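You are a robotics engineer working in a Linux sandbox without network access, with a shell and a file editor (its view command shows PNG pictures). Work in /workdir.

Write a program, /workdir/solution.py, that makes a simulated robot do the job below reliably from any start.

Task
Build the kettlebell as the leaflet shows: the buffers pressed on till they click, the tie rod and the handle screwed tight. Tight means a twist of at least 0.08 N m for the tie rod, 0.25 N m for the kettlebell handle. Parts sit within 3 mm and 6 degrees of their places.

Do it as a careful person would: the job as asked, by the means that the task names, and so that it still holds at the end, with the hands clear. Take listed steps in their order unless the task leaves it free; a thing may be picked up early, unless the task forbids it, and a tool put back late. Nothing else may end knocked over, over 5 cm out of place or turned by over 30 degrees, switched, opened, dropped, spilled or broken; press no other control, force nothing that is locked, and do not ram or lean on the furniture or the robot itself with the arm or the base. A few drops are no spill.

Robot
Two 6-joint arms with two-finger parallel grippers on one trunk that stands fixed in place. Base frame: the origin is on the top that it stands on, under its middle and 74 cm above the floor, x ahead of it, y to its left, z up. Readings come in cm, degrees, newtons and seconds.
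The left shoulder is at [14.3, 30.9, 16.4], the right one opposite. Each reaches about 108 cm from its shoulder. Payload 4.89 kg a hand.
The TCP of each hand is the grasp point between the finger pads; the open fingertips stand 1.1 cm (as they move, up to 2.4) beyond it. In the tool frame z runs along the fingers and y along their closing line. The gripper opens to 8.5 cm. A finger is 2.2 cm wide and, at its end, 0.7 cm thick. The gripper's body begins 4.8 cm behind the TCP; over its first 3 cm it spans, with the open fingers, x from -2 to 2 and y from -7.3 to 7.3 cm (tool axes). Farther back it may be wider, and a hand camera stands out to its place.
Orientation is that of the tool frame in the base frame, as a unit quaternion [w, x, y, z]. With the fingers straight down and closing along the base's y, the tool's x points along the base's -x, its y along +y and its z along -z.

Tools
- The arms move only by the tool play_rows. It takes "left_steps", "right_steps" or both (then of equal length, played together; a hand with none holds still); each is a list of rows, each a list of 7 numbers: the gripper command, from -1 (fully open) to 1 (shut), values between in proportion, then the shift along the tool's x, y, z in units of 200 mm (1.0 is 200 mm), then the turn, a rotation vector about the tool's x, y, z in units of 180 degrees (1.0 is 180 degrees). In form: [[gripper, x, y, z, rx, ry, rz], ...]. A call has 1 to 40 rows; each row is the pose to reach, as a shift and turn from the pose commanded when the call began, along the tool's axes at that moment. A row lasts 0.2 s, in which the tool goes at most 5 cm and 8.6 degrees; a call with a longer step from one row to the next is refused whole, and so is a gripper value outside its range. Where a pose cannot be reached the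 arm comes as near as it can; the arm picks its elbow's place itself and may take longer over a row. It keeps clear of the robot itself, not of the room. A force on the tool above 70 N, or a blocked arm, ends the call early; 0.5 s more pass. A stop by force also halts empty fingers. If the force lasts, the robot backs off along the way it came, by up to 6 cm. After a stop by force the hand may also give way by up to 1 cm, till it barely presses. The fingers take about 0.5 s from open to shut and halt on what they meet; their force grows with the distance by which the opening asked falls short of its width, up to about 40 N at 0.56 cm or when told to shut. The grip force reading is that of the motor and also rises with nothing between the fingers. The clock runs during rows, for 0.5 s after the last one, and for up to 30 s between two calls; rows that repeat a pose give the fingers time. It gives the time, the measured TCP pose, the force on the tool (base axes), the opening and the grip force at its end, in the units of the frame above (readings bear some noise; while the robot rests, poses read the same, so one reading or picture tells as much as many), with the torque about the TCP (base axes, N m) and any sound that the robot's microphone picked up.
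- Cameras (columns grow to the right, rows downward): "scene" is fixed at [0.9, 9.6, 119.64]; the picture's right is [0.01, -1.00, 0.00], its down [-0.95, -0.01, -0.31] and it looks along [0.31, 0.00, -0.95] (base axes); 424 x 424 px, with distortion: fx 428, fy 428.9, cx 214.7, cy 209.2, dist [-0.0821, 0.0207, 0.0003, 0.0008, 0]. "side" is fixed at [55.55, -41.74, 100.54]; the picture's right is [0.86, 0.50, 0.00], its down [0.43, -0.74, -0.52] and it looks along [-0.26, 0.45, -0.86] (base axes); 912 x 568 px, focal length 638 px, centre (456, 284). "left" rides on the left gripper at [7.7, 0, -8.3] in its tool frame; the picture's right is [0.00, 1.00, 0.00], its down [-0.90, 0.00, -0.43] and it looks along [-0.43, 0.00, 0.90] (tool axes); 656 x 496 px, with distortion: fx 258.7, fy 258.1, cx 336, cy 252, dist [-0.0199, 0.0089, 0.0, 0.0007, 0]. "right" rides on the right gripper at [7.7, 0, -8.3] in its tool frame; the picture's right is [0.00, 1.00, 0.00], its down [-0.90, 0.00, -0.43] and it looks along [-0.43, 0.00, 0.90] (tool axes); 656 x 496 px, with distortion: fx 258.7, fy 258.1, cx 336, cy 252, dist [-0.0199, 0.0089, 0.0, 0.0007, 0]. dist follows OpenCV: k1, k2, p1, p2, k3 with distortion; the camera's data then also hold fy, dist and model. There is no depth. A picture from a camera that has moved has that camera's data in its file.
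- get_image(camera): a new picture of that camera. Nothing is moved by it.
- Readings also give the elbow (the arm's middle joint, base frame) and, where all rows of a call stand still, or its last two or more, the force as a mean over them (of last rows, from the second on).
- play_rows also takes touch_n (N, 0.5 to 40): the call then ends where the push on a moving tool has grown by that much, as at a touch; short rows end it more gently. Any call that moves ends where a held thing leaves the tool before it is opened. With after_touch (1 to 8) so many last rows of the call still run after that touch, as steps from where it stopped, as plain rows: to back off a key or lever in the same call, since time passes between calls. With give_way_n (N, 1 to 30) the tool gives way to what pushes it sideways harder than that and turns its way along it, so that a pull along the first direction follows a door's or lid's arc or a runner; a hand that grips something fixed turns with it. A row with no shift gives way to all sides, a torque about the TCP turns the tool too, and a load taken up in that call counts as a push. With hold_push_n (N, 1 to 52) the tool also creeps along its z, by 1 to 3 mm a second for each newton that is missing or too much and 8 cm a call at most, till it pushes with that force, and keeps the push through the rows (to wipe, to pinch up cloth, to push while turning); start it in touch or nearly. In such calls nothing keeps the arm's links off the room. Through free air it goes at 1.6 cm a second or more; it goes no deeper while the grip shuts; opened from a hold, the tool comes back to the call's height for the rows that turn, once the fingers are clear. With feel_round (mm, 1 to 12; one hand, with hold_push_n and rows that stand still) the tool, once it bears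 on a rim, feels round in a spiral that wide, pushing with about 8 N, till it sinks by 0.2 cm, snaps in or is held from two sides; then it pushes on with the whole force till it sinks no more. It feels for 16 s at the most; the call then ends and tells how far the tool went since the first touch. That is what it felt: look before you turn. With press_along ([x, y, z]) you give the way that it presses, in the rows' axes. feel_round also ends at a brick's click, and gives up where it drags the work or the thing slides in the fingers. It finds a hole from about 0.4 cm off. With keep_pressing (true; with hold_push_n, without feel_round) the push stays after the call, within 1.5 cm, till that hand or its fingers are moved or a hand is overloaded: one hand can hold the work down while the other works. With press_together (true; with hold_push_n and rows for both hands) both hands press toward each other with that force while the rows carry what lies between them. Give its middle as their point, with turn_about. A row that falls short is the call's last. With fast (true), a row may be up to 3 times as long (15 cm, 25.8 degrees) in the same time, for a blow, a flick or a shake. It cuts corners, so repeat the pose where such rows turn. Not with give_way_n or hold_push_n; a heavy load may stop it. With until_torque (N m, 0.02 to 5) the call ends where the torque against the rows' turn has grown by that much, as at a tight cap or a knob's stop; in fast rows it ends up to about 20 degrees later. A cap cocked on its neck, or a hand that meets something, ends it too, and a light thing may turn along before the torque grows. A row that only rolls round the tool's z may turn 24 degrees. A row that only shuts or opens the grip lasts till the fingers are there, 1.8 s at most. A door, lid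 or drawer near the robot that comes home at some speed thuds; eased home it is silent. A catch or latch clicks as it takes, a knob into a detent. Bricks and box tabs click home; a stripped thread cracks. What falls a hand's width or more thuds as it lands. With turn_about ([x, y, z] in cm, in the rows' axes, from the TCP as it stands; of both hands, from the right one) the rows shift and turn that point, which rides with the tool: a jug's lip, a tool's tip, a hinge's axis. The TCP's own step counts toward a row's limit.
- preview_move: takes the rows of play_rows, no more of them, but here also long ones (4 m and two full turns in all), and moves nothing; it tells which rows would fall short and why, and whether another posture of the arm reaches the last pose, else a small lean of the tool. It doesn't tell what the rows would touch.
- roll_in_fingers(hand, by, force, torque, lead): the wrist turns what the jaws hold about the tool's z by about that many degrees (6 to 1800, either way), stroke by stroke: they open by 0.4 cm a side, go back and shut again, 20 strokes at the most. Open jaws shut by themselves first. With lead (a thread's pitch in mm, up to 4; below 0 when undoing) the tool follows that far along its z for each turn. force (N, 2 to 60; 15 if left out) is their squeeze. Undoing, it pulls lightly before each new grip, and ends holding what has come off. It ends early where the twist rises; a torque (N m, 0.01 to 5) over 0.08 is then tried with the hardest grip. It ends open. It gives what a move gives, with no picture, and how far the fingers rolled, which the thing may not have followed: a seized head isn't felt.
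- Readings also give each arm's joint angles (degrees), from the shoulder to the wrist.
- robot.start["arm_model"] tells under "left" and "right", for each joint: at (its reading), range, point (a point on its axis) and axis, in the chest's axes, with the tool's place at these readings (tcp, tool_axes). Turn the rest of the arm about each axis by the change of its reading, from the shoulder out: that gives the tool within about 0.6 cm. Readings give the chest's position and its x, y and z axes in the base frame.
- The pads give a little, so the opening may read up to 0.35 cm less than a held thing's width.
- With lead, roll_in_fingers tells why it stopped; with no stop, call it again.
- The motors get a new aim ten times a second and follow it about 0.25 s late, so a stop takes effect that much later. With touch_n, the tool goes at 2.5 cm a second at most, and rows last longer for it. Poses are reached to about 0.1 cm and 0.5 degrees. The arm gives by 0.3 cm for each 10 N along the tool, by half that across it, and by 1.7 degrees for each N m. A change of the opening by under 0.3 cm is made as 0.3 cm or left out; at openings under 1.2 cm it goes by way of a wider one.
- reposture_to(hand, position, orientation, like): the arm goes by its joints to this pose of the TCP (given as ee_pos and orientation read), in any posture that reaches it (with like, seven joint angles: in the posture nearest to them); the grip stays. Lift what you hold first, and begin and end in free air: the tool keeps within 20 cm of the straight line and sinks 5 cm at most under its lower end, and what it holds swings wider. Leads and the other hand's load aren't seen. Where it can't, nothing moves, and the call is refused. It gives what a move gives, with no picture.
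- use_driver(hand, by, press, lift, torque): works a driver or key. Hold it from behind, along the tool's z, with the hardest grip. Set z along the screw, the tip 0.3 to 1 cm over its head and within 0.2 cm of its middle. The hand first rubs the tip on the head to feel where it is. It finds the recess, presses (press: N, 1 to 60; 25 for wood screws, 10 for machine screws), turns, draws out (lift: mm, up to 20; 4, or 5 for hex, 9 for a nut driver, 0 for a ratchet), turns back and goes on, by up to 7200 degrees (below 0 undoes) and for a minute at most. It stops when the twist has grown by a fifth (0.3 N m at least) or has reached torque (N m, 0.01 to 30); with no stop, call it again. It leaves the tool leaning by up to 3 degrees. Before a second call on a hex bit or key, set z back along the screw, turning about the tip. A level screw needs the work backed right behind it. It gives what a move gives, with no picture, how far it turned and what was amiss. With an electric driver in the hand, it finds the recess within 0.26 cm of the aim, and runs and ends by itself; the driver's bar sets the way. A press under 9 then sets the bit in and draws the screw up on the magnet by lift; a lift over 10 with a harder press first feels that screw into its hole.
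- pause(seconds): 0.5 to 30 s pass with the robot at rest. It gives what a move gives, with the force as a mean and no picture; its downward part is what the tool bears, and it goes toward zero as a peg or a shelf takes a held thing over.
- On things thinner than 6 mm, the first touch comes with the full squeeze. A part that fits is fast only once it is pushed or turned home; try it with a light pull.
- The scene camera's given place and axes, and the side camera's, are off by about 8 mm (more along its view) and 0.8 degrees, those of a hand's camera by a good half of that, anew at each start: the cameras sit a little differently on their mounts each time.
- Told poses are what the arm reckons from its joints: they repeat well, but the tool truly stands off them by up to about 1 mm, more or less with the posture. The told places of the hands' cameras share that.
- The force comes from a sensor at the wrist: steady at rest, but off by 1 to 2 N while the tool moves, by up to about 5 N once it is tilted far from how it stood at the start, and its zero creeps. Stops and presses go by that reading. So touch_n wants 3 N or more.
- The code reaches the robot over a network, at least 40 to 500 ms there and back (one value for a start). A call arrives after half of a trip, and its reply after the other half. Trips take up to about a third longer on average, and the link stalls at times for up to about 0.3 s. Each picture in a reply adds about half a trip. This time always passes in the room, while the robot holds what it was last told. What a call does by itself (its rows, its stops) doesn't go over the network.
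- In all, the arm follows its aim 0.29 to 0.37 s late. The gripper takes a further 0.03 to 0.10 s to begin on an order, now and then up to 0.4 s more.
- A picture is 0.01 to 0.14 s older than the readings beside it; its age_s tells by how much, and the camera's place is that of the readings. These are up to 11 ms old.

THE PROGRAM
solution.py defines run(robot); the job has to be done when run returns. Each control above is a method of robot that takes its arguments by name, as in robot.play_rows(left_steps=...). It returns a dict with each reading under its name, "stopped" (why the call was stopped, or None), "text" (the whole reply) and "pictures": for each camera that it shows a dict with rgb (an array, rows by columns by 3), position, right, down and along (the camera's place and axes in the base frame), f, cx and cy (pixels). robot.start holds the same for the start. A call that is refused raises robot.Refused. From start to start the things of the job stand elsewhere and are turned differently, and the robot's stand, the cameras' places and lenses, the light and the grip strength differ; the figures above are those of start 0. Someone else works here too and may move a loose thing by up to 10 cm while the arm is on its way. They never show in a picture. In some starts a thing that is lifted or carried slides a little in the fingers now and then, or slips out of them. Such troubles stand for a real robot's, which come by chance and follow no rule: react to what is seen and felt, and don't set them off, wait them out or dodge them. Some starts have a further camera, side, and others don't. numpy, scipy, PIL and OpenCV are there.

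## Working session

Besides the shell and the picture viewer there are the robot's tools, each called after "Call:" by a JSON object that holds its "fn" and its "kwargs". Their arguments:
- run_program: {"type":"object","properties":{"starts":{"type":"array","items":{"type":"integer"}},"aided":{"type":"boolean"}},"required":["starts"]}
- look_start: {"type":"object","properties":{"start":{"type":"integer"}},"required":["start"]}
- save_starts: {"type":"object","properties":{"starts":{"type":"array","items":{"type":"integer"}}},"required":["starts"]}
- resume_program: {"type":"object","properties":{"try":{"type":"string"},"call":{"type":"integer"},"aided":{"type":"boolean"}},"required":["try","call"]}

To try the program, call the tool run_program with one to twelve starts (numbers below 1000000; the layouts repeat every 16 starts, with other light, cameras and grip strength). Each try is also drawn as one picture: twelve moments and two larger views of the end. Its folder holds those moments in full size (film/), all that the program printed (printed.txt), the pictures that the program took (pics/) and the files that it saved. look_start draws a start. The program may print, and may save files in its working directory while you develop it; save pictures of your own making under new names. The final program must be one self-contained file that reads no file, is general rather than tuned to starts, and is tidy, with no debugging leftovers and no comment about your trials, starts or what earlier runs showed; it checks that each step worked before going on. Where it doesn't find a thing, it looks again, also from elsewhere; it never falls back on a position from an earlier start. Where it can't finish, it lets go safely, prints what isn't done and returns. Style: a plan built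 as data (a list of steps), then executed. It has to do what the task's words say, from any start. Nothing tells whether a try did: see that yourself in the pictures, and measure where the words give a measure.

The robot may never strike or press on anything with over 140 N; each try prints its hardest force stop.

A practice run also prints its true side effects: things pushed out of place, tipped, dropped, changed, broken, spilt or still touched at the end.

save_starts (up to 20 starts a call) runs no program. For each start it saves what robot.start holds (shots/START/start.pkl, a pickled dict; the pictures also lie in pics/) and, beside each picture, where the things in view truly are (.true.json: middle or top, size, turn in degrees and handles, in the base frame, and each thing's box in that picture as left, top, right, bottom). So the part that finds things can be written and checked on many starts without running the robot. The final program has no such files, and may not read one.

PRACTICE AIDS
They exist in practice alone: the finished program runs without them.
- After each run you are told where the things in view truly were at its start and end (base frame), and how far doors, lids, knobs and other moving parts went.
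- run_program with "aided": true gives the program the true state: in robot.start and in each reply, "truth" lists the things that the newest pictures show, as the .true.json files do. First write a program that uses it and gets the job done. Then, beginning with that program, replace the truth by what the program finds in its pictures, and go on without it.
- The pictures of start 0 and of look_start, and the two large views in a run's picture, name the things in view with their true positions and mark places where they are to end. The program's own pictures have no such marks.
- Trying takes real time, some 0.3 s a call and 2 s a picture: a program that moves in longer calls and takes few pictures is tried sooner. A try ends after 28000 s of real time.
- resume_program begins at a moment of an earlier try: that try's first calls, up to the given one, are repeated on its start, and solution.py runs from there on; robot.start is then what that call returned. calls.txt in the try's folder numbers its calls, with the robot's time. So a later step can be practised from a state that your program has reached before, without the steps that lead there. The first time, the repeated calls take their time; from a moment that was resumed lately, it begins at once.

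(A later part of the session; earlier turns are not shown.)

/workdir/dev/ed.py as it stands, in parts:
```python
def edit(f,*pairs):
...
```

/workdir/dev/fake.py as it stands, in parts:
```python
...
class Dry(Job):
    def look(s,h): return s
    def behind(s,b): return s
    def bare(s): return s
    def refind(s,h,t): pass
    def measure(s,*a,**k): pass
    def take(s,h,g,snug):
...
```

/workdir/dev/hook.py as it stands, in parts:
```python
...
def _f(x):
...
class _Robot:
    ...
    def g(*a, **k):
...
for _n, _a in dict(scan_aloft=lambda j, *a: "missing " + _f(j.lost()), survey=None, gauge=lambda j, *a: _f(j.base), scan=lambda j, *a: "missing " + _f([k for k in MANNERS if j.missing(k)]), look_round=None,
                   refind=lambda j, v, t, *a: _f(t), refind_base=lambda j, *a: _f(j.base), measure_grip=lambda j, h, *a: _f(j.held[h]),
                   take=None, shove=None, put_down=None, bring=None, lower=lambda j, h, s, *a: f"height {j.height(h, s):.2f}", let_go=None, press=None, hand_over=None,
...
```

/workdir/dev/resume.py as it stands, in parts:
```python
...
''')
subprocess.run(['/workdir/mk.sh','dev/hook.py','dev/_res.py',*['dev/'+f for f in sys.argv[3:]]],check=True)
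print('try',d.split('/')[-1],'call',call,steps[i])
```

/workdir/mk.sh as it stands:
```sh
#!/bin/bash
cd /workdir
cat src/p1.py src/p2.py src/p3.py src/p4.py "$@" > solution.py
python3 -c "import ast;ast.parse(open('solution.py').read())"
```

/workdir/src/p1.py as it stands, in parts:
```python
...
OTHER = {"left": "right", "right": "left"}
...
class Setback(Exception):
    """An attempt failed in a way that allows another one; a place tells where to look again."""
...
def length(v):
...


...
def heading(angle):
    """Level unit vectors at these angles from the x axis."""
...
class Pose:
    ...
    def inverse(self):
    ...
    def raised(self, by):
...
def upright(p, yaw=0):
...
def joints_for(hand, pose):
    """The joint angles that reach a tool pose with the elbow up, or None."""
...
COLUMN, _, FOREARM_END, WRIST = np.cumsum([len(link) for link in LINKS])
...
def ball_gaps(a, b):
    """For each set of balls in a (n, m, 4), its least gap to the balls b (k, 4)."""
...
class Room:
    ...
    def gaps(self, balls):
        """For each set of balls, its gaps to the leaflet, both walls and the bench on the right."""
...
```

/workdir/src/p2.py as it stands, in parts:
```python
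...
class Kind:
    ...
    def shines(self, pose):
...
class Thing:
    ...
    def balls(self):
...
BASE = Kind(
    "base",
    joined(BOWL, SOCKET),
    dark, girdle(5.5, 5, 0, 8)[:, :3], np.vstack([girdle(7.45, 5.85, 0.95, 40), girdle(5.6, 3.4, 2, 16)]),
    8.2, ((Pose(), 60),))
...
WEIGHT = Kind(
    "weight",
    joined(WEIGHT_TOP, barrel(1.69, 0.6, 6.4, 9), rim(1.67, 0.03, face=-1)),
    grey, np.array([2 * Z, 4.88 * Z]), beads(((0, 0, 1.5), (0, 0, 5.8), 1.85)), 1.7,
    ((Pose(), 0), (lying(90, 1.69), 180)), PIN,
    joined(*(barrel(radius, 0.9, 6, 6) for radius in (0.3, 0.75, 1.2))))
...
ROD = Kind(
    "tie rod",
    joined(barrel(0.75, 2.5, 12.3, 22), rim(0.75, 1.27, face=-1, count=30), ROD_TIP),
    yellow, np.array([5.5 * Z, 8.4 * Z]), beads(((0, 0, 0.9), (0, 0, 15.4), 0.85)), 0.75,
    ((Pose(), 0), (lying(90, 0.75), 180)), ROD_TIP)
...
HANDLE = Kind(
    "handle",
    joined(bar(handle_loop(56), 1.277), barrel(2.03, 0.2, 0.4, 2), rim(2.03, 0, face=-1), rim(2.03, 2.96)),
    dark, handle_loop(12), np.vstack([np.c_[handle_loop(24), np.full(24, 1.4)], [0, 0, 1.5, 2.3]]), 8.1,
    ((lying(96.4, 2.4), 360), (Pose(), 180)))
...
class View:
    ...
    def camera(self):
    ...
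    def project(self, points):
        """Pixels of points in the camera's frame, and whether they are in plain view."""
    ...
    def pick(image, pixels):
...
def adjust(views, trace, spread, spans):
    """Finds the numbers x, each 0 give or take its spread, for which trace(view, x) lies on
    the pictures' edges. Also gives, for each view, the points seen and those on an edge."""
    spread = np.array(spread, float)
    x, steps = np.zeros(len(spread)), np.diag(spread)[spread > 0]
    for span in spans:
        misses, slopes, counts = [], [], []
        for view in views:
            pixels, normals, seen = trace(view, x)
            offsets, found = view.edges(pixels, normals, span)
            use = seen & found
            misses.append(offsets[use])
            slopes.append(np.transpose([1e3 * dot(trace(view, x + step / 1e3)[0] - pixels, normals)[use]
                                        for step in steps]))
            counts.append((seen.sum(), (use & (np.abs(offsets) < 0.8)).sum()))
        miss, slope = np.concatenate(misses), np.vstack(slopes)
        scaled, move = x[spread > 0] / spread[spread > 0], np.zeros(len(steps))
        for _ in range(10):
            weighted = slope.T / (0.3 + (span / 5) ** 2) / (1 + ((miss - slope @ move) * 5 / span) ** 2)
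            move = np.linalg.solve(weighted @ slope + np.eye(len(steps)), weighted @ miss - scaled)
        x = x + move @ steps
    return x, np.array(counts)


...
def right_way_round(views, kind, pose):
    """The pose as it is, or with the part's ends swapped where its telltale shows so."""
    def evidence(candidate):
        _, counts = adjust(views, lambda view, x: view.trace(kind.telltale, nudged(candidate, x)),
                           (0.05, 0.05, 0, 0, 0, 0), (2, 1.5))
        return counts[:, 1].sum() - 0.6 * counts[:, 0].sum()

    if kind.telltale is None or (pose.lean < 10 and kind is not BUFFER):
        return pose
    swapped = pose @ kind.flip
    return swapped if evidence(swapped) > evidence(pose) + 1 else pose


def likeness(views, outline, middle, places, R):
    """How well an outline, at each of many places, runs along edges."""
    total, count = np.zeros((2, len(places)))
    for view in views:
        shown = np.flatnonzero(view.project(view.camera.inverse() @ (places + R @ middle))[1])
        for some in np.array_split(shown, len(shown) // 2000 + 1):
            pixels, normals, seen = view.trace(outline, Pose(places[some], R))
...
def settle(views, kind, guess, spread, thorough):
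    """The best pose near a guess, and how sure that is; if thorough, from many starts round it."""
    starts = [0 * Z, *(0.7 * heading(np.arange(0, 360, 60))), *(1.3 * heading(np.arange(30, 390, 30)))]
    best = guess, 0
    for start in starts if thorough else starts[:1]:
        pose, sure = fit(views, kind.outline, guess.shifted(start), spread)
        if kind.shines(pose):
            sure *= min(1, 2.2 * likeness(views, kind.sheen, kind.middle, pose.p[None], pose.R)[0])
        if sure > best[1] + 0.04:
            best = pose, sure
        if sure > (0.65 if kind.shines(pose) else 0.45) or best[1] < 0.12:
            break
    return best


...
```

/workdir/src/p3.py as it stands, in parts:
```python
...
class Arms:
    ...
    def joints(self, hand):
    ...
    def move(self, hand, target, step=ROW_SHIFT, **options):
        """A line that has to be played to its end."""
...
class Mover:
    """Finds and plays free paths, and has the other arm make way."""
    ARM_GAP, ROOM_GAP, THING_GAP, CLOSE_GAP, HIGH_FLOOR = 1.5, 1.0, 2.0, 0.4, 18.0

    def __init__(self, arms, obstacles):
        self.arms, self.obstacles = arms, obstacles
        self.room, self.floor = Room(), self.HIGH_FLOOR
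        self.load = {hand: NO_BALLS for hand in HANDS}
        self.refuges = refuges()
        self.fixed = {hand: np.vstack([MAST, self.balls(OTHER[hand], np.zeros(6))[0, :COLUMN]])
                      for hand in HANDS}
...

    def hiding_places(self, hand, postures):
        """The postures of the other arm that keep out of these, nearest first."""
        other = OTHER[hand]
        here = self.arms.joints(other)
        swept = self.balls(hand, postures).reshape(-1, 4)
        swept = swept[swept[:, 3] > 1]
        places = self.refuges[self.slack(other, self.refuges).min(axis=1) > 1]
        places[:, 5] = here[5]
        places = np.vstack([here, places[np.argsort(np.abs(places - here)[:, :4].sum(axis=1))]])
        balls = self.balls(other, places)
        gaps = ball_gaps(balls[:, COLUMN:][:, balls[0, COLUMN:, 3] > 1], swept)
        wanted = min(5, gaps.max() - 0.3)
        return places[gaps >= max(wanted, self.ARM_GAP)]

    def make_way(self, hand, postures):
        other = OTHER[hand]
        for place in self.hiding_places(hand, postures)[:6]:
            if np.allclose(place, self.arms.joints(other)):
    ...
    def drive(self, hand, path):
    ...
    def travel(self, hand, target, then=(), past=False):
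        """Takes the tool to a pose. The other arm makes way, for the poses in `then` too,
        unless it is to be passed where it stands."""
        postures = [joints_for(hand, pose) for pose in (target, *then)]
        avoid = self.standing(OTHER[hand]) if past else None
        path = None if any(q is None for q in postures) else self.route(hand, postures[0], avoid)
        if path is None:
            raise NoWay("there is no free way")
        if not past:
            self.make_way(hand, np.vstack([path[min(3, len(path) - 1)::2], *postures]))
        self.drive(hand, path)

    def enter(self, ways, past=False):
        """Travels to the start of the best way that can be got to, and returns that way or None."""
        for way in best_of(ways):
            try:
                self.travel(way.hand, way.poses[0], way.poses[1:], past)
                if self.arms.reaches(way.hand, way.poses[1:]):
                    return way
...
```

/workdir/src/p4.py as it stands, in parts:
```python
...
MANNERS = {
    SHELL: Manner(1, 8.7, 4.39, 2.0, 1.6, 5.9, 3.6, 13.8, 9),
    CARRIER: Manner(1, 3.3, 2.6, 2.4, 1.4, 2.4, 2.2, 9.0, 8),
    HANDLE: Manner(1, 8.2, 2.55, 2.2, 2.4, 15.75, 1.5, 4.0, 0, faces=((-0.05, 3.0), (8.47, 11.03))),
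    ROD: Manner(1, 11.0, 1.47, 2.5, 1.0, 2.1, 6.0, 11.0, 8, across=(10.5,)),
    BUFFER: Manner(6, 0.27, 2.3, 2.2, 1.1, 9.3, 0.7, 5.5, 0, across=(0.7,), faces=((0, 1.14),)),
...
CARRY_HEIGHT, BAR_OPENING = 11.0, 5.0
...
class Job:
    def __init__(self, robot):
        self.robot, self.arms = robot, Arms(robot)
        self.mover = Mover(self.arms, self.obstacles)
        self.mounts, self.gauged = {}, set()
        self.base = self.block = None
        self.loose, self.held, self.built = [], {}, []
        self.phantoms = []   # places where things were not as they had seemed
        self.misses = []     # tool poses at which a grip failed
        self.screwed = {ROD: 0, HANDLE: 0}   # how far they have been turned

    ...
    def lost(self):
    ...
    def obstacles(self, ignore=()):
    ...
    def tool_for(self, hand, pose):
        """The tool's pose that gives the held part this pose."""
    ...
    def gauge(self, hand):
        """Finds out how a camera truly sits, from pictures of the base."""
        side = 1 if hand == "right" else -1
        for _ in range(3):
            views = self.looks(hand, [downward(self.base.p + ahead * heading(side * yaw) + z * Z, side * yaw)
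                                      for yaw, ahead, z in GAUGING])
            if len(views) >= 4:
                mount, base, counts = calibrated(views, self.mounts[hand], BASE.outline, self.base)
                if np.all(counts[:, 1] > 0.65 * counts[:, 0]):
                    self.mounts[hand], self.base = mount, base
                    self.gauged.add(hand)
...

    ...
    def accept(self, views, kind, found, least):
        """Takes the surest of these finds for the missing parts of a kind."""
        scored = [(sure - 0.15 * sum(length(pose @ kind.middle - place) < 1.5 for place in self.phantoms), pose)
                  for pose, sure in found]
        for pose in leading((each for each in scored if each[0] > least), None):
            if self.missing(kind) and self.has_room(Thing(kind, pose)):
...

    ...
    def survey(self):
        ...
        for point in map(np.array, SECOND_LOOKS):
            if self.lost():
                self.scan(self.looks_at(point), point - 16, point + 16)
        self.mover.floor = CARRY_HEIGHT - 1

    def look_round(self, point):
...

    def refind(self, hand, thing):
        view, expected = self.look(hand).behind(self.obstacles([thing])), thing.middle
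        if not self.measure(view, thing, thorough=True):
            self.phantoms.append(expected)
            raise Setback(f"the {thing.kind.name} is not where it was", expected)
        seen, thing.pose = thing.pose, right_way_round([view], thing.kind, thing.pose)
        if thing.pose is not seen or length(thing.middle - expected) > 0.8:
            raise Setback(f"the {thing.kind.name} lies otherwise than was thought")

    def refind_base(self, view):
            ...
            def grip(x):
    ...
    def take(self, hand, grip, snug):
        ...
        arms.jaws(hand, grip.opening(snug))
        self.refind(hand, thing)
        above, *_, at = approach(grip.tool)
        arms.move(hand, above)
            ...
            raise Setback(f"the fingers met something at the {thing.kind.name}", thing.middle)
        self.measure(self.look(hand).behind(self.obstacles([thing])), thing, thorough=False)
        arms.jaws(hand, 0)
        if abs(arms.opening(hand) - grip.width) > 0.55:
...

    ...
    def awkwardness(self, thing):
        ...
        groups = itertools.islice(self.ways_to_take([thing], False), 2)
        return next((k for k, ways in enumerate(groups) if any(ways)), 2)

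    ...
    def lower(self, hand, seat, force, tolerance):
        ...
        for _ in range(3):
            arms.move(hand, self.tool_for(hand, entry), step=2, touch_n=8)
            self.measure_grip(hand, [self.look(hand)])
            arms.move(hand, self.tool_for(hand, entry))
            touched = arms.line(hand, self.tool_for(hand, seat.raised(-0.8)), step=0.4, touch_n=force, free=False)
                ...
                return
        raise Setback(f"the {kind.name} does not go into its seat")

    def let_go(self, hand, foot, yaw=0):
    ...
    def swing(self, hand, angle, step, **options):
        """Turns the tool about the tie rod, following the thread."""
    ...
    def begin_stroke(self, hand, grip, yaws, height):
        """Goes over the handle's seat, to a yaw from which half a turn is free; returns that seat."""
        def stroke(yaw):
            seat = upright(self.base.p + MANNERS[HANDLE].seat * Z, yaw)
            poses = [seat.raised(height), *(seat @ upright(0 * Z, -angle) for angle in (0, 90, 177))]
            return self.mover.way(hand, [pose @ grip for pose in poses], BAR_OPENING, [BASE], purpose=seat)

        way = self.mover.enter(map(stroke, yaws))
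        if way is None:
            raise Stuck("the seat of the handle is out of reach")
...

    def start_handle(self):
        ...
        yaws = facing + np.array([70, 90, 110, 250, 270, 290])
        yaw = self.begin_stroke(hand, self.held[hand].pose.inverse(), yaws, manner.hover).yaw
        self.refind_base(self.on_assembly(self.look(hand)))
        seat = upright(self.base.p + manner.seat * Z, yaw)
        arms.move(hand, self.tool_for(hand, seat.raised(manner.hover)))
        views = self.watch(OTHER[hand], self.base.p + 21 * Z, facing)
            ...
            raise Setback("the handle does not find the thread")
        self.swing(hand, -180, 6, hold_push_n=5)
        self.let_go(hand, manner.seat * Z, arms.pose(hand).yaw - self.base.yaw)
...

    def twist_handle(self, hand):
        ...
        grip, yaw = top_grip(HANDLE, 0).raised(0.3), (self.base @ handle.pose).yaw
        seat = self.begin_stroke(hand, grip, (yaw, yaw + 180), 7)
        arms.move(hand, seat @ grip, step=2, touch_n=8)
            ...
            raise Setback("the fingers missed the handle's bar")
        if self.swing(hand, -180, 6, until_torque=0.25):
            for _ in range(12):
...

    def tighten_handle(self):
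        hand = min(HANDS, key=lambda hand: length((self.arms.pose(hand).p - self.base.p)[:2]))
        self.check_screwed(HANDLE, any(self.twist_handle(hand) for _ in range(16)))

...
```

View /workdir/dev/a.png

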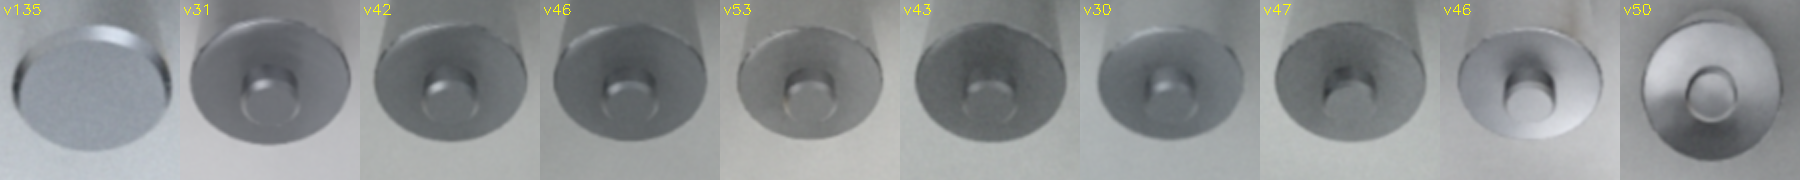

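```bash
cd /workdir/dev && cat > _e.py <<'E'
from ed import *
edit('src/p2.py',
('''        misses, slopes, counts = [], [], []
''','''        misses, slopes, counts = [np.zeros(0)], [steps[:0, spread > 0]], []
'''),
('return x, np.array(counts)','return x, np.reshape(counts, (-1, 2))'),
('''    return swapped if evidence(swapped) > evidence(pose) + 1 else pose
''','''    return swapped if evidence(swapped) > evidence(pose) + 1 else pose


def top_is_smooth(view, pose):
    """Whether a weight that seems upright shows no pin, in a picture from close above."""
    area = np.vstack([radius * heading(np.arange(0, 360, 20)) + 7.2 * Z for radius in (0.3, 0.55, 0.8)])
    pixels, _ = view.project(view.camera.inverse() @ (pose @ area))
    return length(view.pick(view.grain, pixels)).mean() < 0.2
'''),
('''            sure *= min(1, 2.2 * likeness(views, kind.sheen, kind.middle, pose.p[None], pose.R)[0])
''','''            sheen = likeness(views, kind.sheen, kind.middle, pose.p[None], pose.R)[0]
            sure *= np.clip(2.2 * sheen, 0.7 if len(views) == 1 else 0, 1)   # one picture may miss it
'''))
edit('src/p3.py',
('''    def hiding_places(self, hand, postures):
        """The postures of the other arm that keep out of these, nearest first."""''',
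'''    def hiding_places(self, hand, postures, berth=6):
        """The postures of the other arm that keep out of these, by a berth if they can; nearest first."""'''),
('''        wanted = min(5, gaps.max() - 0.3)
        return places[gaps >= max(wanted, self.ARM_GAP)]

    def make_way(self, hand, postures):
        other = OTHER[hand]
        for place in self.hiding_places(hand, postures)[:6]:''',
'''        return places[gaps >= np.clip(gaps.max() - 0.3, self.LEAST_BERTH, berth)]

    def can_clear(self, way):
        return len(self.hiding_places(way.hand, [joints_for(way.hand, pose) for pose in way.poses])) > 0

    def make_way(self, hand, postures, berth=6):
        other = OTHER[hand]
        for place in self.hiding_places(hand, postures, berth)[:6]:'''),
('''    ARM_GAP, ROOM_GAP, THING_GAP, CLOSE_GAP, HIGH_FLOOR = 1.5, 1.0, 2.0, 0.4, 18.0''',
'''    ARM_GAP, LEAST_BERTH, ROOM_GAP, THING_GAP, CLOSE_GAP, HIGH_FLOOR = 1.5, 2.5, 1.0, 2.0, 0.4, 18.0'''),
('''        swept = swept[swept[:, 3] > 1]
''','''        swept = swept[swept[:, 3] > 0.8]
'''),
('''        gaps = ball_gaps(balls[:, COLUMN:][:, balls[0, COLUMN:, 3] > 1], swept)''',
'''        gaps = ball_gaps(balls[:, COLUMN:], swept)'''),
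('''        self.drive(hand, path)

    def enter''','''        try:
            self.drive(hand, path)
        except NoWay:
            if not past:
                self.make_way(hand, self.arms.joints(hand), berth=20)
            raise

    def enter'''))
edit('src/p4.py',
('''        self.screwed = {ROD''','''        self.caution = 0.08  # how much surer a lying weight has to be than other finds
        self.screwed = {ROD'''),
('''        scored = [(sure - 0.15 * sum(length(pose @ kind.middle - place) < 1.5 for place in self.phantoms), pose)
                  for pose, sure in found]
        for pose in''','''        def doubt(pose):
            failures = sum(length(pose @ kind.middle - place) < 1.5 for place in self.phantoms)
            return 0.1 * failures + self.caution * (kind.shines(pose) and pose.p[2] < 2)

        scored = [(sure - doubt(pose), pose) for pose, sure in found]
        for pose in'''),
('''        self.mover.floor = CARRY_HEIGHT - 1
''','''        if self.lost():
            self.caution = max(0, self.caution - 0.04)
        self.mover.floor = CARRY_HEIGHT - 1
'''),
('''    def refind(self, hand, thing):
        view, expected = self.look(hand).behind(self.obstacles([thing])), thing.middle
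        if not self.measure(view, thing, thorough=True):
            self.phantoms.append(expected)
            raise Setback(f"the {thing.kind.name} is not where it was", expected)
        seen, thing.pose = thing.pose, right_way_round([view], thing.kind, thing.pose)
        if thing.pose is not seen or length(thing.middle - expected) > 0.8:
            raise Setback(f"the {thing.kind.name} lies otherwise than was thought")
''','''    def refind(self, hand, grip):
        """Looks at a part from where the hand waits to take it; returns the picture."""
        thing, expected = grip.thing, grip.thing.middle
        view = self.look(hand).behind(self.obstacles([thing]))
        if not self.measure(view, thing, thorough=True):
            self.phantoms.append(expected)
            self.misses.append(grip.tool)
            raise Setback(f"the {thing.kind.name} is not where it was", expected)
        self.check_ends([view], thing)
        if length(thing.middle - expected) > 0.8:
            raise Setback(f"the {thing.kind.name} has moved a little")
        return view

    def inspect(self, hand, grip, earlier):
        """Looks at a part between the open fingers."""
        thing = grip.thing
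        view = self.look(hand).behind(self.obstacles([thing]))
        seen = self.measure(view, thing, thorough=False)
        if seen and thing.kind is WEIGHT and thing.pose.lean < 10 and grip.rank < 10:
            if top_is_smooth(view, thing.pose):
                thing.pose = thing.pose @ WEIGHT.flip
                raise Setback("the weight stands on its pin")
        self.check_ends([earlier, view], thing)

    def check_ends(self, views, thing):
        seen, thing.pose = thing.pose, right_way_round(views, thing.kind, thing.pose)
        if thing.pose is not seen:
            raise Setback(f"the {thing.kind.name} is the other way round")
'''),
('''        self.refind(hand, thing)
''','''        view = self.refind(hand, grip)
'''),
('''        self.measure(self.look(hand).behind(self.obstacles([thing])), thing, thorough=False)
''','''        self.inspect(hand, grip, view)
'''),
('''        return next((k for k, ways in enumerate(groups) if any(ways)), 2)''',
'''        return next((k for k, ways in enumerate(groups) if any(map(self.mover.can_clear, filter(None, ways)))), 2)'''),
('''        for _ in range(3):
            arms.move(hand, self.tool_for(hand, entry), step=2, touch_n=8)
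            self.measure_grip''','''        arms.move(hand, self.tool_for(hand, entry), step=2, touch_n=8)
        for _ in range(3):
            self.measure_grip'''),
('''                return
        raise Setback(f"the {kind.name} does not go''','''                return
            arms.move(hand, self.tool_for(hand, entry), step=2)
        raise Setback(f"the {kind.name} does not go'''),
('''        """Goes over the handle's seat, to a yaw from which half a turn is free; returns that seat."""
        def stroke(yaw):
            seat = upright(self.base.p + MANNERS[HANDLE].seat * Z, yaw)
            poses = [seat.raised(height), *(seat @ upright(0 * Z, -angle) for angle in (0, 90, 177))]
            return self.mover.way(hand, [pose @ grip for pose in poses], BAR_OPENING, [BASE], purpose=seat)

        way = self.mover.enter(map(stroke, yaws))
''','''        """Goes over the handle's seat, at one of these yaws; returns that seat and the turn that is free."""
        def stroke(yaw, angle):
            seat = upright(self.base.p + MANNERS[HANDLE].seat * Z, yaw)
            poses = [seat.raised(height), *(seat @ upright(0 * Z, share * angle) for share in (0, 0.5, 1))]
            return self.mover.way(hand, [pose @ grip for pose in poses], BAR_OPENING, [BASE], cost=angle / 10,
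                                  purpose=(seat, angle))

        way = self.mover.enter(itertools.starmap(stroke, itertools.product(yaws, (-175, -145, -100, -60))))
'''),
('''        yaw = self.begin_stroke(hand, self.held[hand].pose.inverse(), yaws, manner.hover).yaw
''','''        seat, angle = self.begin_stroke(hand, self.held[hand].pose.inverse(), yaws, manner.hover)
'''),
('''        seat = upright(self.base.p + manner.seat * Z, yaw)
        arms.move''','''        seat = upright(self.base.p + manner.seat * Z, seat.yaw)
        arms.move'''),
('self.swing(hand, -180, 6, hold_push_n=5)','self.swing(hand, angle, 6, hold_push_n=5)'),
('seat = self.begin_stroke(hand, grip, (yaw, yaw + 180), 7)','seat, angle = self.begin_stroke(hand, grip, (yaw, yaw + 180), 7)'),
('self.swing(hand, -180, 6, until_torque=0.25)','self.swing(hand, angle, 6, until_torque=0.25)'),
('for _ in range(16)))','for _ in range(24)))'),
('''        for _ in range(10):
            try:
                if setback''','''        for _ in range(16):
            try:
                if setback'''))
edit('dev/fake.py',('    def refind(s,h,t): pass','    def refind(s,h,t): pass\n    def inspect(s,*a): pass'))
edit('dev/hook.py',('refind=lambda j, v, t, *a: _f(t)','refind=lambda j, v, g, *a: _f(g.thing), inspect=None'))
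E
python3 _e.py && (python3 fake.py 0 1 2 3 4 5 6 7 > f1.txt 2>&1 & python3 fake.py 8 9 10 11 12 13 14 15 > f2.txt 2>&1; wait); cat f1.txt f2.txt | cut -c1-220
```

```text
0 ok calls 262 rows 1411 noway 11 ['relay weight 15->lean0', 'relay weight 30->lean0', 'relay buffer 15->lean0', 'relay buffer 15->lean0'] 22s
1 ok calls 230 rows 1322 noway 9 ['relay buffer 15->lean0'] 14s
2 ok calls 275 rows 1502 noway 8 ['relay weight 15->lean0', 'relay weight 15->lean0', 'relay buffer 30->lean0', 'relay shell 0->lean0', 'snug buffer', 'relay buffer 30->lean0'] 26s
3 ok calls 227 rows 1221 noway 0 ['relay weight 15->lean0'] 7s
4 ok calls 232 rows 1305 noway 2 ['relay buffer 30->lean0'] 9s
5 ok calls 237 rows 1261 noway 5 ['relay weight 15->lean0', 'relay buffer 30->lean0'] 15s
6 ok calls 274 rows 1482 noway 7 ['relay weight 30->lean0', 'relay weight 30->lean0', 'relay buffer 15->lean0', 'relay buffer 15->lean0', 'relay buffer 15->lean0'] 33s
7 ok calls 241 rows 1287 noway 35 ['relay weight 15->lean0', 'relay weight 30->lean0'] 19s
8 ok calls 223 rows 1138 noway 0 ['relay buffer 45->lean0'] 7s
9 ok calls 227 rows 1190 noway 4 ['relay buffer 15->lean0'] 8s
10 ok calls 242 rows 1341 noway 1 ['relay buffer 15->lean0', 'relay buffer 15->lean0'] 13s
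11 ok calls 226 rows 1249 noway 6 ['relay weight 30->lean0'] 10s
12 ok calls 238 rows 1235 noway 1 ['relay weight 15->lean0', 'relay weight 15->lean0'] 13s
13 ok calls 239 rows 1276 noway 1 ['relay weight 15->lean0', 'relay buffer 15->lean0', 'one watch'] 14s
14 ok calls 236 rows 1290 noway 2 ['relay weight 15->lean0', 'relay handle 90->lean96', 'one watch'] 12s
15 ok calls 242 rows 1258 noway 5 ['relay weight 15->lean0', 'relay buffer 15->lean0', 'relay buffer 30->lean0'] 16s
```

```bash
cd /workdir && ./mk.sh dev/hook.py
```

```text
(no output)
```

Call:
{"fn": "run_program", "kwargs": {"starts": [23,24,30,17,18,21,22,25]}}

```text
start 23: the program ran to its end; ended at 1059 s after 492 calls; force stops 0; side effects: none; picture: runs/026_start23/film.png
truly, at the start (base frame, cm): kettlebell base middle [27.6, -5.6, 3.3], turned -85.0 degrees; weight carrier middle [26.2, 19.1, 2.8], turned -170.0 degrees; steel weight middle [20.7, 30.6, 3.8], turned -20.0 degrees; steel weight middle [11.6, 27.7, 3.8], turned -93.0 degrees; steel weight middle [33.4, 7.0, 3.8], turned 179.0 degrees; steel weight middle [51.7, 21.9, 3.8], turned 155.0 degrees; steel weight middle [47.6, 36.8, 3.8], turned 75.0 degrees; steel weight middle [9.6, 7.7, 3.8], turned 160.0 degrees; top shell middle [35.4, -30.6, 5.0], turned -96.0 degrees; rubber buffer middle [15.4, 8.0, 0.6], turned -166.0 degrees; rubber buffer middle [41.2, -17.0, 0.6], turned -167.0 degrees; rubber buffer middle [8.6, 17.7, 0.6], turned -77.0 degrees; rubber buffer middle [41.2, -0.8, 0.6], turned -152.0 degrees; rubber buffer middle [1.4, -12.9, 0.6], turned 147.0 degrees; rubber buffer middle [23.1, -35.8, 0.6], turned -66.0 degrees; tie rod middle [25.5, -18.5, 8.2], turned -90.0 degrees
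truly, at the end (base frame, cm): kettlebell base middle [27.6, -5.6, 3.3], turned -85.0 degrees; weight carrier middle [27.6, -5.5, 5.2], turned 155.0 degrees; steel weight middle [27.2, -1.5, 6.2], turned -23.0 degrees; steel weight middle [31.2, -7.3, 6.2], turned 170.0 degrees; steel weight middle [30.9, -3.2, 6.2], turned 94.0 degrees; steel weight middle [24.2, -7.9, 6.2], turned 41.0 degrees; steel weight middle [27.9, -9.6, 6.2], turned 82.0 degrees; steel weight middle [23.9, -3.8, 6.2], turned 149.0 degrees; top shell middle [27.6, -5.6, 10.9], turned -96.0 degrees; rubber buffer middle [30.9, -3.2, 9.9], turned -129.0 degrees; rubber buffer middle [24.2, -7.9, 9.9], turned -71.0 degrees; rubber buffer middle [27.2, -1.5, 9.9], turned -22.0 degrees; rubber buffer middle [31.2, -7.3, 9.9], turned 107.0 degrees; rubber buffer middle [23.9, -3.8, 9.9], turned 0.0 degrees; rubber buffer middle [27.9, -9.6, 9.9], turned -120.0 degrees; tie rod middle [27.6, -5.6, 9.2], turned -66.0 degrees
The kettlebell is built.
calls 492 cpu 34

start 24: the program ran to its end; ended at 1097 s after 492 calls; force stops 0; side effects: none; picture: runs/026_start24/film.png
truly, at the start (base frame, cm): kettlebell base middle [33.8, 0.7, 3.3], turned 22.0 degrees; weight carrier middle [41.5, 19.9, 2.8], turned -91.0 degrees; steel weight middle [16.9, 9.6, 3.8], turned 31.0 degrees; steel weight middle [35.8, 36.6, 3.8], turned 43.0 degrees; steel weight middle [36.2, 30.2, 3.8], turned 125.0 degrees; steel weight middle [32.2, 42.9, 3.8], turned -132.0 degrees; steel weight middle [30.6, 20.7, 3.8], turned 125.0 degrees; steel weight middle [13.4, -1.8, 3.8], turned 164.0 degrees; top shell middle [40.4, -24.4, 5.0], turned -89.0 degrees; rubber buffer middle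 [16.7, 16.8, 0.6], turned -76.0 degrees; rubber buffer middle [25.1, -17.8, 0.6], turned 134.0 degrees; rubber buffer middle [28.0, -24.8, 0.6], turned -73.0 degrees; rubber buffer middle [7.8, -2.0, 0.6], turned 122.0 degrees; rubber buffer middle [27.8, 15.2, 0.6], turned 111.0 degrees; rubber buffer middle [9.9, -9.9, 0.6], turned -1.0 degrees; tie rod middle [30.5, -13.5, 8.2], turned -90.0 degrees
truly, at the end (base frame, cm): kettlebell base middle [33.8, 0.7, 3.3], turned 21.0 degrees; weight carrier middle [33.8, 0.7, 5.2], turned -99.0 degrees; steel weight middle [29.9, -0.7, 6.2], turned -33.0 degrees; steel weight middle [30.6, 3.3, 6.2], turned 7.0 degrees; steel weight middle [34.4, 4.8, 6.2], turned 14.0 degrees; steel weight middle [33.1, -3.4, 6.2], turned 149.0 degrees; steel weight middle [37.6, 2.2, 6.2], turned -163.0 degrees; steel weight middle [37.0, -1.9, 6.2], turned -136.0 degrees; top shell middle [33.8, 0.8, 10.9], turned -85.0 degrees; rubber buffer middle [30.6, 3.3, 9.9], turned -22.0 degrees; rubber buffer middle [33.1, -3.4, 9.9], turned 127.0 degrees; rubber buffer middle [34.4, 4.8, 9.9], turned -81.0 degrees; rubber buffer middle [37.0, -1.9, 9.9], turned 10.0 degrees; rubber buffer middle [29.9, -0.7, 9.9], turned 52.0 degrees; tie rod middle [33.8, 0.7, 9.2], turned -92.0 degrees; kettlebell handle middle [33.8, 0.7, 21.5], turned 98.0 degrees
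The kettlebell is built.
calls 492 cpu 29

start 30: the program ran to its end; ended at 1217 s after 586 calls; force stops 0; side effects: none; picture: runs/026_start30/film.png
truly, at the start (base frame, cm): kettlebell base middle [37.3, -3.2, 3.3], turned 177.0 degrees; weight carrier middle [34.0, 16.7, 2.8], turned 12.0 degrees; steel weight middle [36.7, 42.9, 3.8], turned 151.0 degrees; steel weight middle [34.9, 33.4, 3.8], turned 157.0 degrees; steel weight middle [26.5, 31.5, 3.8], turned 10.0 degrees; steel weight middle [48.1, 22.5, 3.8], turned 171.0 degrees; steel weight middle [9.1, 9.8, 3.8], turned -2.0 degrees; steel weight middle [22.5, -18.3, 3.8], turned -130.0 degrees; top shell middle [41.5, -30.0, 5.0], turned -90.0 degrees; rubber buffer middle [17.7, 8.8, 0.6], turned -87.0 degrees; rubber buffer middle [36.7, -15.0, 0.6], turned 108.0 degrees; rubber buffer middle [15.2, 2.8, 0.6], turned -123.0 degrees; rubber buffer middle [27.9, -38.7, 0.6], turned -111.0 degrees; rubber buffer middle [13.3, -11.1, 0.6], turned 119.0 degrees; rubber buffer middle [34.6, -42.3, 0.6], turned -34.0 degrees; tie rod middle [30.5, -18.5, 8.2], turned -90.0 degrees
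truly, at the end (base frame, cm): kettlebell base middle [37.3, -3.2, 3.3], turned 177.0 degrees; weight carrier middle [37.4, -3.2, 5.2], turned -3.0 degrees; steel weight middle [35.2, -6.7, 6.2], turned 73.0 degrees; steel weight middle [39.6, 0.2, 6.2], turned 34.0 degrees; steel weight middle [39.2, -6.9, 6.2], turned 62.0 degrees; steel weight middle [41.5, -3.5, 6.2], turned -129.0 degrees; steel weight middle [33.3, -3.0, 6.2], turned -3.0 degrees; steel weight middle [35.5, 0.5, 6.2], turned -145.0 degrees; top shell middle [37.3, -3.2, 10.9], turned -93.0 degrees; rubber buffer middle [41.5, -3.5, 9.9], turned -74.0 degrees; rubber buffer middle [39.2, -6.9, 9.9], turned 3.0 degrees; rubber buffer middle [35.2, -6.7, 9.9], turned -109.0 degrees; rubber buffer middle [33.3, -3.0, 9.9], turned -23.0 degrees; rubber buffer middle [39.6, 0.2, 9.9], turned -170.0 degrees; rubber buffer middle [35.5, 0.5, 9.9], turned -43.0 degrees; tie rod middle [37.3, -3.2, 9.2], turned -92.0 degrees
Trying again: the part slipped out of the fingers
Trying again: the weight is the other way round
Trying again: the weight is the other way round
The kettlebell is built.
calls 586 cpu 48

start 17: the program ran to its end; ended at 2188 s after 841 calls; force stops 0; side effects: none; picture: runs/026_start17/film.png
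truly, at the start (base frame, cm): kettlebell base middle [38.0, 4.0, 3.3], turned -75.0 degrees; weight carrier middle [39.3, 22.7, 2.8], turned -84.0 degrees; steel weight middle [38.4, 56.4, 3.8], turned 38.0 degrees; steel weight middle [49.5, 40.4, 3.8], turned -144.0 degrees; steel weight middle [26.7, 20.4, 3.8], turned 114.0 degrees; steel weight middle [43.7, 47.8, 3.8], turned -131.0 degrees; steel weight middle [31.0, 47.0, 3.8], turned 157.0 degrees; steel weight middle [12.2, 8.9, 3.8], turned 105.0 degrees; top shell middle [38.5, -22.7, 5.0], turned -119.0 degrees; rubber buffer middle [28.2, 34.7, 0.6], turned 148.0 degrees; rubber buffer middle [10.2, 18.0, 0.6], turned -119.0 degrees; rubber buffer middle [18.9, 8.0, 0.6], turned -132.0 degrees; rubber buffer middle [18.5, -3.2, 0.6], turned 151.0 degrees; rubber buffer middle [5.4, -17.8, 0.6], turned -116.0 degrees; rubber buffer middle [22.6, -31.9, 0.6], turned 157.0 degrees; tie rod middle [30.5, -8.5, 8.2], turned -90.0 degrees
truly, at the end (base frame, cm): kettlebell base middle [38.0, 4.1, 3.3], turned -74.0 degrees; weight carrier middle [37.9, 4.1, 5.2], turned -74.0 degrees; steel weight middle [39.0, 0.1, 6.2], turned -95.0 degrees; steel weight middle [40.8, 7.0, 6.2], turned 131.0 degrees; steel weight middle [36.8, 7.9, 6.2], turned -167.0 degrees; steel weight middle [34.0, 5.0, 6.2], turned 105.0 degrees; steel weight middle [41.9, 3.0, 6.2], turned 43.0 degrees; steel weight middle [35.1, 1.1, 6.2], turned 172.0 degrees; top shell middle [38.0, 4.0, 10.9], turned -122.0 degrees; rubber buffer middle [35.1, 1.1, 10.0], turned -126.0 degrees; rubber buffer middle [34.0, 5.0, 9.9], turned 132.0 degrees; rubber buffer middle [36.8, 7.9, 10.0], turned 123.0 degrees; rubber buffer middle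 [40.8, 7.0, 9.9], turned -113.0 degrees; rubber buffer middle [39.0, 0.1, 9.9], turned -112.0 degrees; tie rod middle [38.0, 4.1, 9.2], turned -87.0 degrees; kettlebell handle middle [38.0, 4.1, 21.5], turned -156.0 degrees
Trying again: the part slipped out of the fingers
Trying again: no weight is in sight
Trying again: no weight is in sight
Trying again: the part slipped out of the fingers
The kettlebell is built.
calls 841 cpu 855

start 18: the program ran to its end; ended at 1291 s after 592 calls; force stops 0; side effects: none; picture: runs/026_start18/film.png
truly, at the start (base frame, cm): kettlebell base middle [34.6, -6.9, 3.3], turned -93.0 degrees; weight carrier middle [32.8, 16.5, 2.8], turned 108.0 degrees; steel weight middle [29.1, 36.5, 3.8], turned -127.0 degrees; steel weight middle [13.9, 27.8, 3.8], turned 76.0 degrees; steel weight middle [21.3, 24.0, 3.8], turned -135.0 degrees; steel weight middle [20.1, -1.6, 3.8], turned 68.0 degrees; steel weight middle [23.0, 42.5, 3.8], turned 79.0 degrees; steel weight middle [43.9, 46.9, 3.8], turned 1.0 degrees; top shell middle [32.2, -32.0, 5.0], turned 93.0 degrees; rubber buffer middle [14.1, 5.9, 0.6], turned 112.0 degrees; rubber buffer middle [23.0, 5.8, 0.6], turned 180.0 degrees; rubber buffer middle [12.3, -13.7, 0.6], turned -140.0 degrees; rubber buffer middle [11.5, -2.4, 0.6], turned 10.0 degrees; rubber buffer middle [4.8, -23.3, 0.6], turned 127.0 degrees; rubber buffer middle [30.8, -18.6, 0.6], turned 83.0 degrees; tie rod middle [25.5, -18.5, 8.2], turned -90.0 degrees
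truly, at the end (base frame, cm): kettlebell base middle [34.6, -6.9, 3.3], turned -93.0 degrees; weight carrier middle [34.6, -6.9, 5.2], turned 87.0 degrees; steel weight middle [31.2, -4.7, 6.2], turned -67.0 degrees; steel weight middle [31.0, -8.8, 6.2], turned 133.0 degrees; steel weight middle [34.8, -2.8, 6.2], turned -134.0 degrees; steel weight middle [38.2, -5.0, 6.2], turned 172.0 degrees; steel weight middle [34.4, -11.0, 6.2], turned -40.0 degrees; top shell middle [34.7, -6.9, 10.9], turned 90.0 degrees; rubber buffer middle [31.0, -8.8, 9.9], turned 145.0 degrees; rubber buffer middle [38.2, -5.0, 9.9], turned -128.0 degrees; rubber buffer middle [34.8, -2.8, 9.9], turned -77.0 degrees; rubber buffer middle [34.4, -11.0, 10.0], turned 12.0 degrees; rubber buffer middle [31.2, -4.7, 9.9], turned 170.0 degrees; rubber buffer middle [38.1, -9.1, 9.9], turned -19.0 degrees; tie rod middle [34.6, -6.9, 9.2], turned -87.0 degrees; kettlebell handle middle [34.6, -6.9, 21.5], turned 101.0 degrees
The kettlebell is built.
calls 592 cpu 48

start 21: the program ran to its end; ended at 1172 s after 522 calls; force stops 0; side effects: none; picture: runs/026_start21/film.png
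truly, at the start (base frame, cm): kettlebell base middle [34.8, -2.5, 3.3], turned -2.0 degrees; weight carrier middle [38.3, 18.0, 2.8], turned 16.0 degrees; steel weight middle [52.5, 32.8, 3.8], turned 100.0 degrees; steel weight middle [17.5, 6.4, 3.8], turned 102.0 degrees; steel weight middle [46.2, 49.1, 3.8], turned -21.0 degrees; steel weight middle [38.9, 43.7, 3.8], turned 102.0 degrees; steel weight middle [34.3, 35.2, 3.8], turned 171.0 degrees; steel weight middle [23.0, -22.0, 3.8], turned -112.0 degrees; top shell middle [41.5, -25.0, 5.0], turned -90.0 degrees; rubber buffer middle [15.6, 26.3, 0.6], turned 89.0 degrees; rubber buffer middle [5.5, 8.2, 0.6], turned 7.0 degrees; rubber buffer middle [22.4, -1.3, 0.6], turned 103.0 degrees; rubber buffer middle [15.6, -25.0, 0.6], turned -134.0 degrees; rubber buffer middle [19.2, -9.2, 0.6], turned 112.0 degrees; rubber buffer middle [23.3, -34.7, 0.6], turned -79.0 degrees; tie rod middle [30.5, -13.5, 8.2], turned -90.0 degrees
truly, at the end (base frame, cm): kettlebell base middle [34.9, -2.5, 3.3], turned -2.0 degrees; weight carrier middle [34.9, -2.5, 5.2], turned -1.0 degrees; steel weight middle [37.0, 1.0, 6.2], turned -19.0 degrees; steel weight middle [32.9, 1.1, 6.2], turned 130.0 degrees; steel weight middle [36.8, -6.1, 6.2], turned -66.0 degrees; steel weight middle [32.7, -6.0, 6.2], turned 73.0 degrees; steel weight middle [30.8, -2.4, 6.2], turned 82.0 degrees; steel weight middle [39.0, -2.6, 6.2], turned -22.0 degrees; top shell middle [34.9, -2.5, 10.9], turned -92.0 degrees; rubber buffer middle [30.8, -2.4, 9.9], turned -7.0 degrees; rubber buffer middle [36.8, -6.1, 9.9], turned 49.0 degrees; rubber buffer middle [32.7, -6.0, 9.9], turned 40.0 degrees; rubber buffer middle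 [37.0, 1.0, 9.9], turned 178.0 degrees; rubber buffer middle [39.0, -2.6, 9.9], turned -173.0 degrees; rubber buffer middle [32.9, 1.1, 9.9], turned -127.0 degrees; tie rod middle [34.9, -2.5, 9.2], turned -70.0 degrees
Trying again: the fingers missed the buffer
The kettlebell is built.
calls 522 cpu 39

start 22: the program ran to its end; ended at 1339 s after 562 calls; force stops 0; side effects: none; picture: runs/026_start22/film.png
truly, at the start (base frame, cm): kettlebell base middle [29.4, -7.2, 3.3], turned -91.0 degrees; weight carrier middle [31.6, 10.6, 2.8], turned -180.0 degrees; steel weight middle [18.6, 38.9, 3.8], turned -122.0 degrees; steel weight middle [11.4, -4.4, 3.8], turned -88.0 degrees; steel weight middle [47.5, 22.3, 3.8], turned 156.0 degrees; steel weight middle [21.7, 24.2, 3.8], turned -64.0 degrees; steel weight middle [10.6, 29.3, 3.8], turned -113.0 degrees; steel weight middle [18.0, 9.0, 3.8], turned 160.0 degrees; top shell middle [36.5, -30.0, 5.0], turned -90.0 degrees; rubber buffer middle [9.1, 8.7, 0.6], turned 61.0 degrees; rubber buffer middle [18.2, -20.6, 0.6], turned 51.0 degrees; rubber buffer middle [17.8, -5.4, 0.6], turned -167.0 degrees; rubber buffer middle [0.1, -19.8, 0.6], turned 54.0 degrees; rubber buffer middle [17.9, -25.7, 0.6], turned -141.0 degrees; rubber buffer middle [5.9, -19.2, 0.6], turned -77.0 degrees; tie rod middle [25.5, -18.5, 8.2], turned -90.0 degrees
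truly, at the end (base frame, cm): kettlebell base middle [29.4, -7.2, 3.3], turned -90.0 degrees; weight carrier middle [29.5, -7.1, 5.2], turned 149.0 degrees; steel weight middle [33.0, -9.2, 6.2], turned 135.0 degrees; steel weight middle [25.9, -9.1, 6.2], turned -100.0 degrees; steel weight middle [29.5, -3.0, 6.2], turned -63.0 degrees; steel weight middle [29.4, -11.2, 6.2], turned -52.0 degrees; steel weight middle [33.0, -5.2, 6.2], turned 100.0 degrees; top shell middle [29.4, -7.1, 10.9], turned -90.0 degrees; rubber buffer middle [25.9, -9.1, 9.9], turned -45.0 degrees; rubber buffer middle [29.5, -3.0, 9.9], turned -106.0 degrees; tie rod middle [29.4, -7.2, 9.2], turned -88.0 degrees; kettlebell handle middle [29.4, -7.2, 21.5], turned 109.0 degrees
The kettlebell is built.
calls 562 cpu 51

start 25: the program ran to its end; ended at 1188 s after 520 calls; force stops 0; side effects: none; picture: runs/026_start25/film.png
truly, at the start (base frame, cm): kettlebell base middle [34.1, -0.5, 3.3], turned -167.0 degrees; weight carrier middle [39.1, 20.4, 2.8], turned -95.0 degrees; steel weight middle [30.2, 32.9, 3.8], turned -140.0 degrees; steel weight middle [40.8, 43.4, 3.8], turned -20.0 degrees; steel weight middle [44.4, 35.1, 3.8], turned 68.0 degrees; steel weight middle [10.0, 16.4, 3.8], turned 54.0 degrees; steel weight middle [25.4, 40.7, 3.8], turned -52.0 degrees; steel weight middle [19.1, 10.7, 3.8], turned 179.0 degrees; top shell middle [41.5, -25.0, 5.0], turned -90.0 degrees; rubber buffer middle [47.8, 9.7, 0.6], turned -66.0 degrees; rubber buffer middle [37.9, -13.5, 0.6], turned -59.0 degrees; rubber buffer middle [14.1, -30.4, 0.6], turned 32.0 degrees; rubber buffer middle [28.9, 15.8, 0.6], turned -42.0 degrees; rubber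 buffer middle [20.3, -3.7, 0.6], turned 93.0 degrees; rubber buffer middle [24.6, -24.1, 0.6], turned -7.0 degrees; tie rod middle [30.5, -13.5, 8.2], turned -90.0 degrees
truly, at the end (base frame, cm): kettlebell base middle [34.1, -0.4, 3.3], turned -168.0 degrees; weight carrier middle [34.0, -0.4, 5.2], turned -108.0 degrees; steel weight middle [38.1, 0.5, 6.2], turned -128.0 degrees; steel weight middle [32.7, -4.2, 6.2], turned -36.0 degrees; steel weight middle [30.0, -1.2, 6.2], turned -52.0 degrees; steel weight middle [31.3, 2.6, 6.2], turned 99.0 degrees; steel weight middle [36.8, -3.4, 6.2], turned -8.0 degrees; steel weight middle [35.3, 3.5, 6.2], turned -124.0 degrees; top shell middle [34.1, -0.4, 10.9], turned -63.0 degrees; rubber buffer middle [30.0, -1.2, 9.9], turned -144.0 degrees; rubber buffer middle [32.8, -4.2, 9.9], turned -34.0 degrees; rubber buffer middle [36.8, -3.4, 9.9], turned 134.0 degrees; rubber buffer middle [38.1, 0.5, 9.9], turned 16.0 degrees; rubber buffer middle [31.3, 2.6, 9.9], turned 93.0 degrees; rubber buffer middle [35.3, 3.5, 9.9], turned -25.0 degrees; tie rod middle [34.1, -0.4, 9.2], turned -72.0 degrees
Trying again: the fingers missed the carrier
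The kettlebell is built.
calls 520 cpu 34
```

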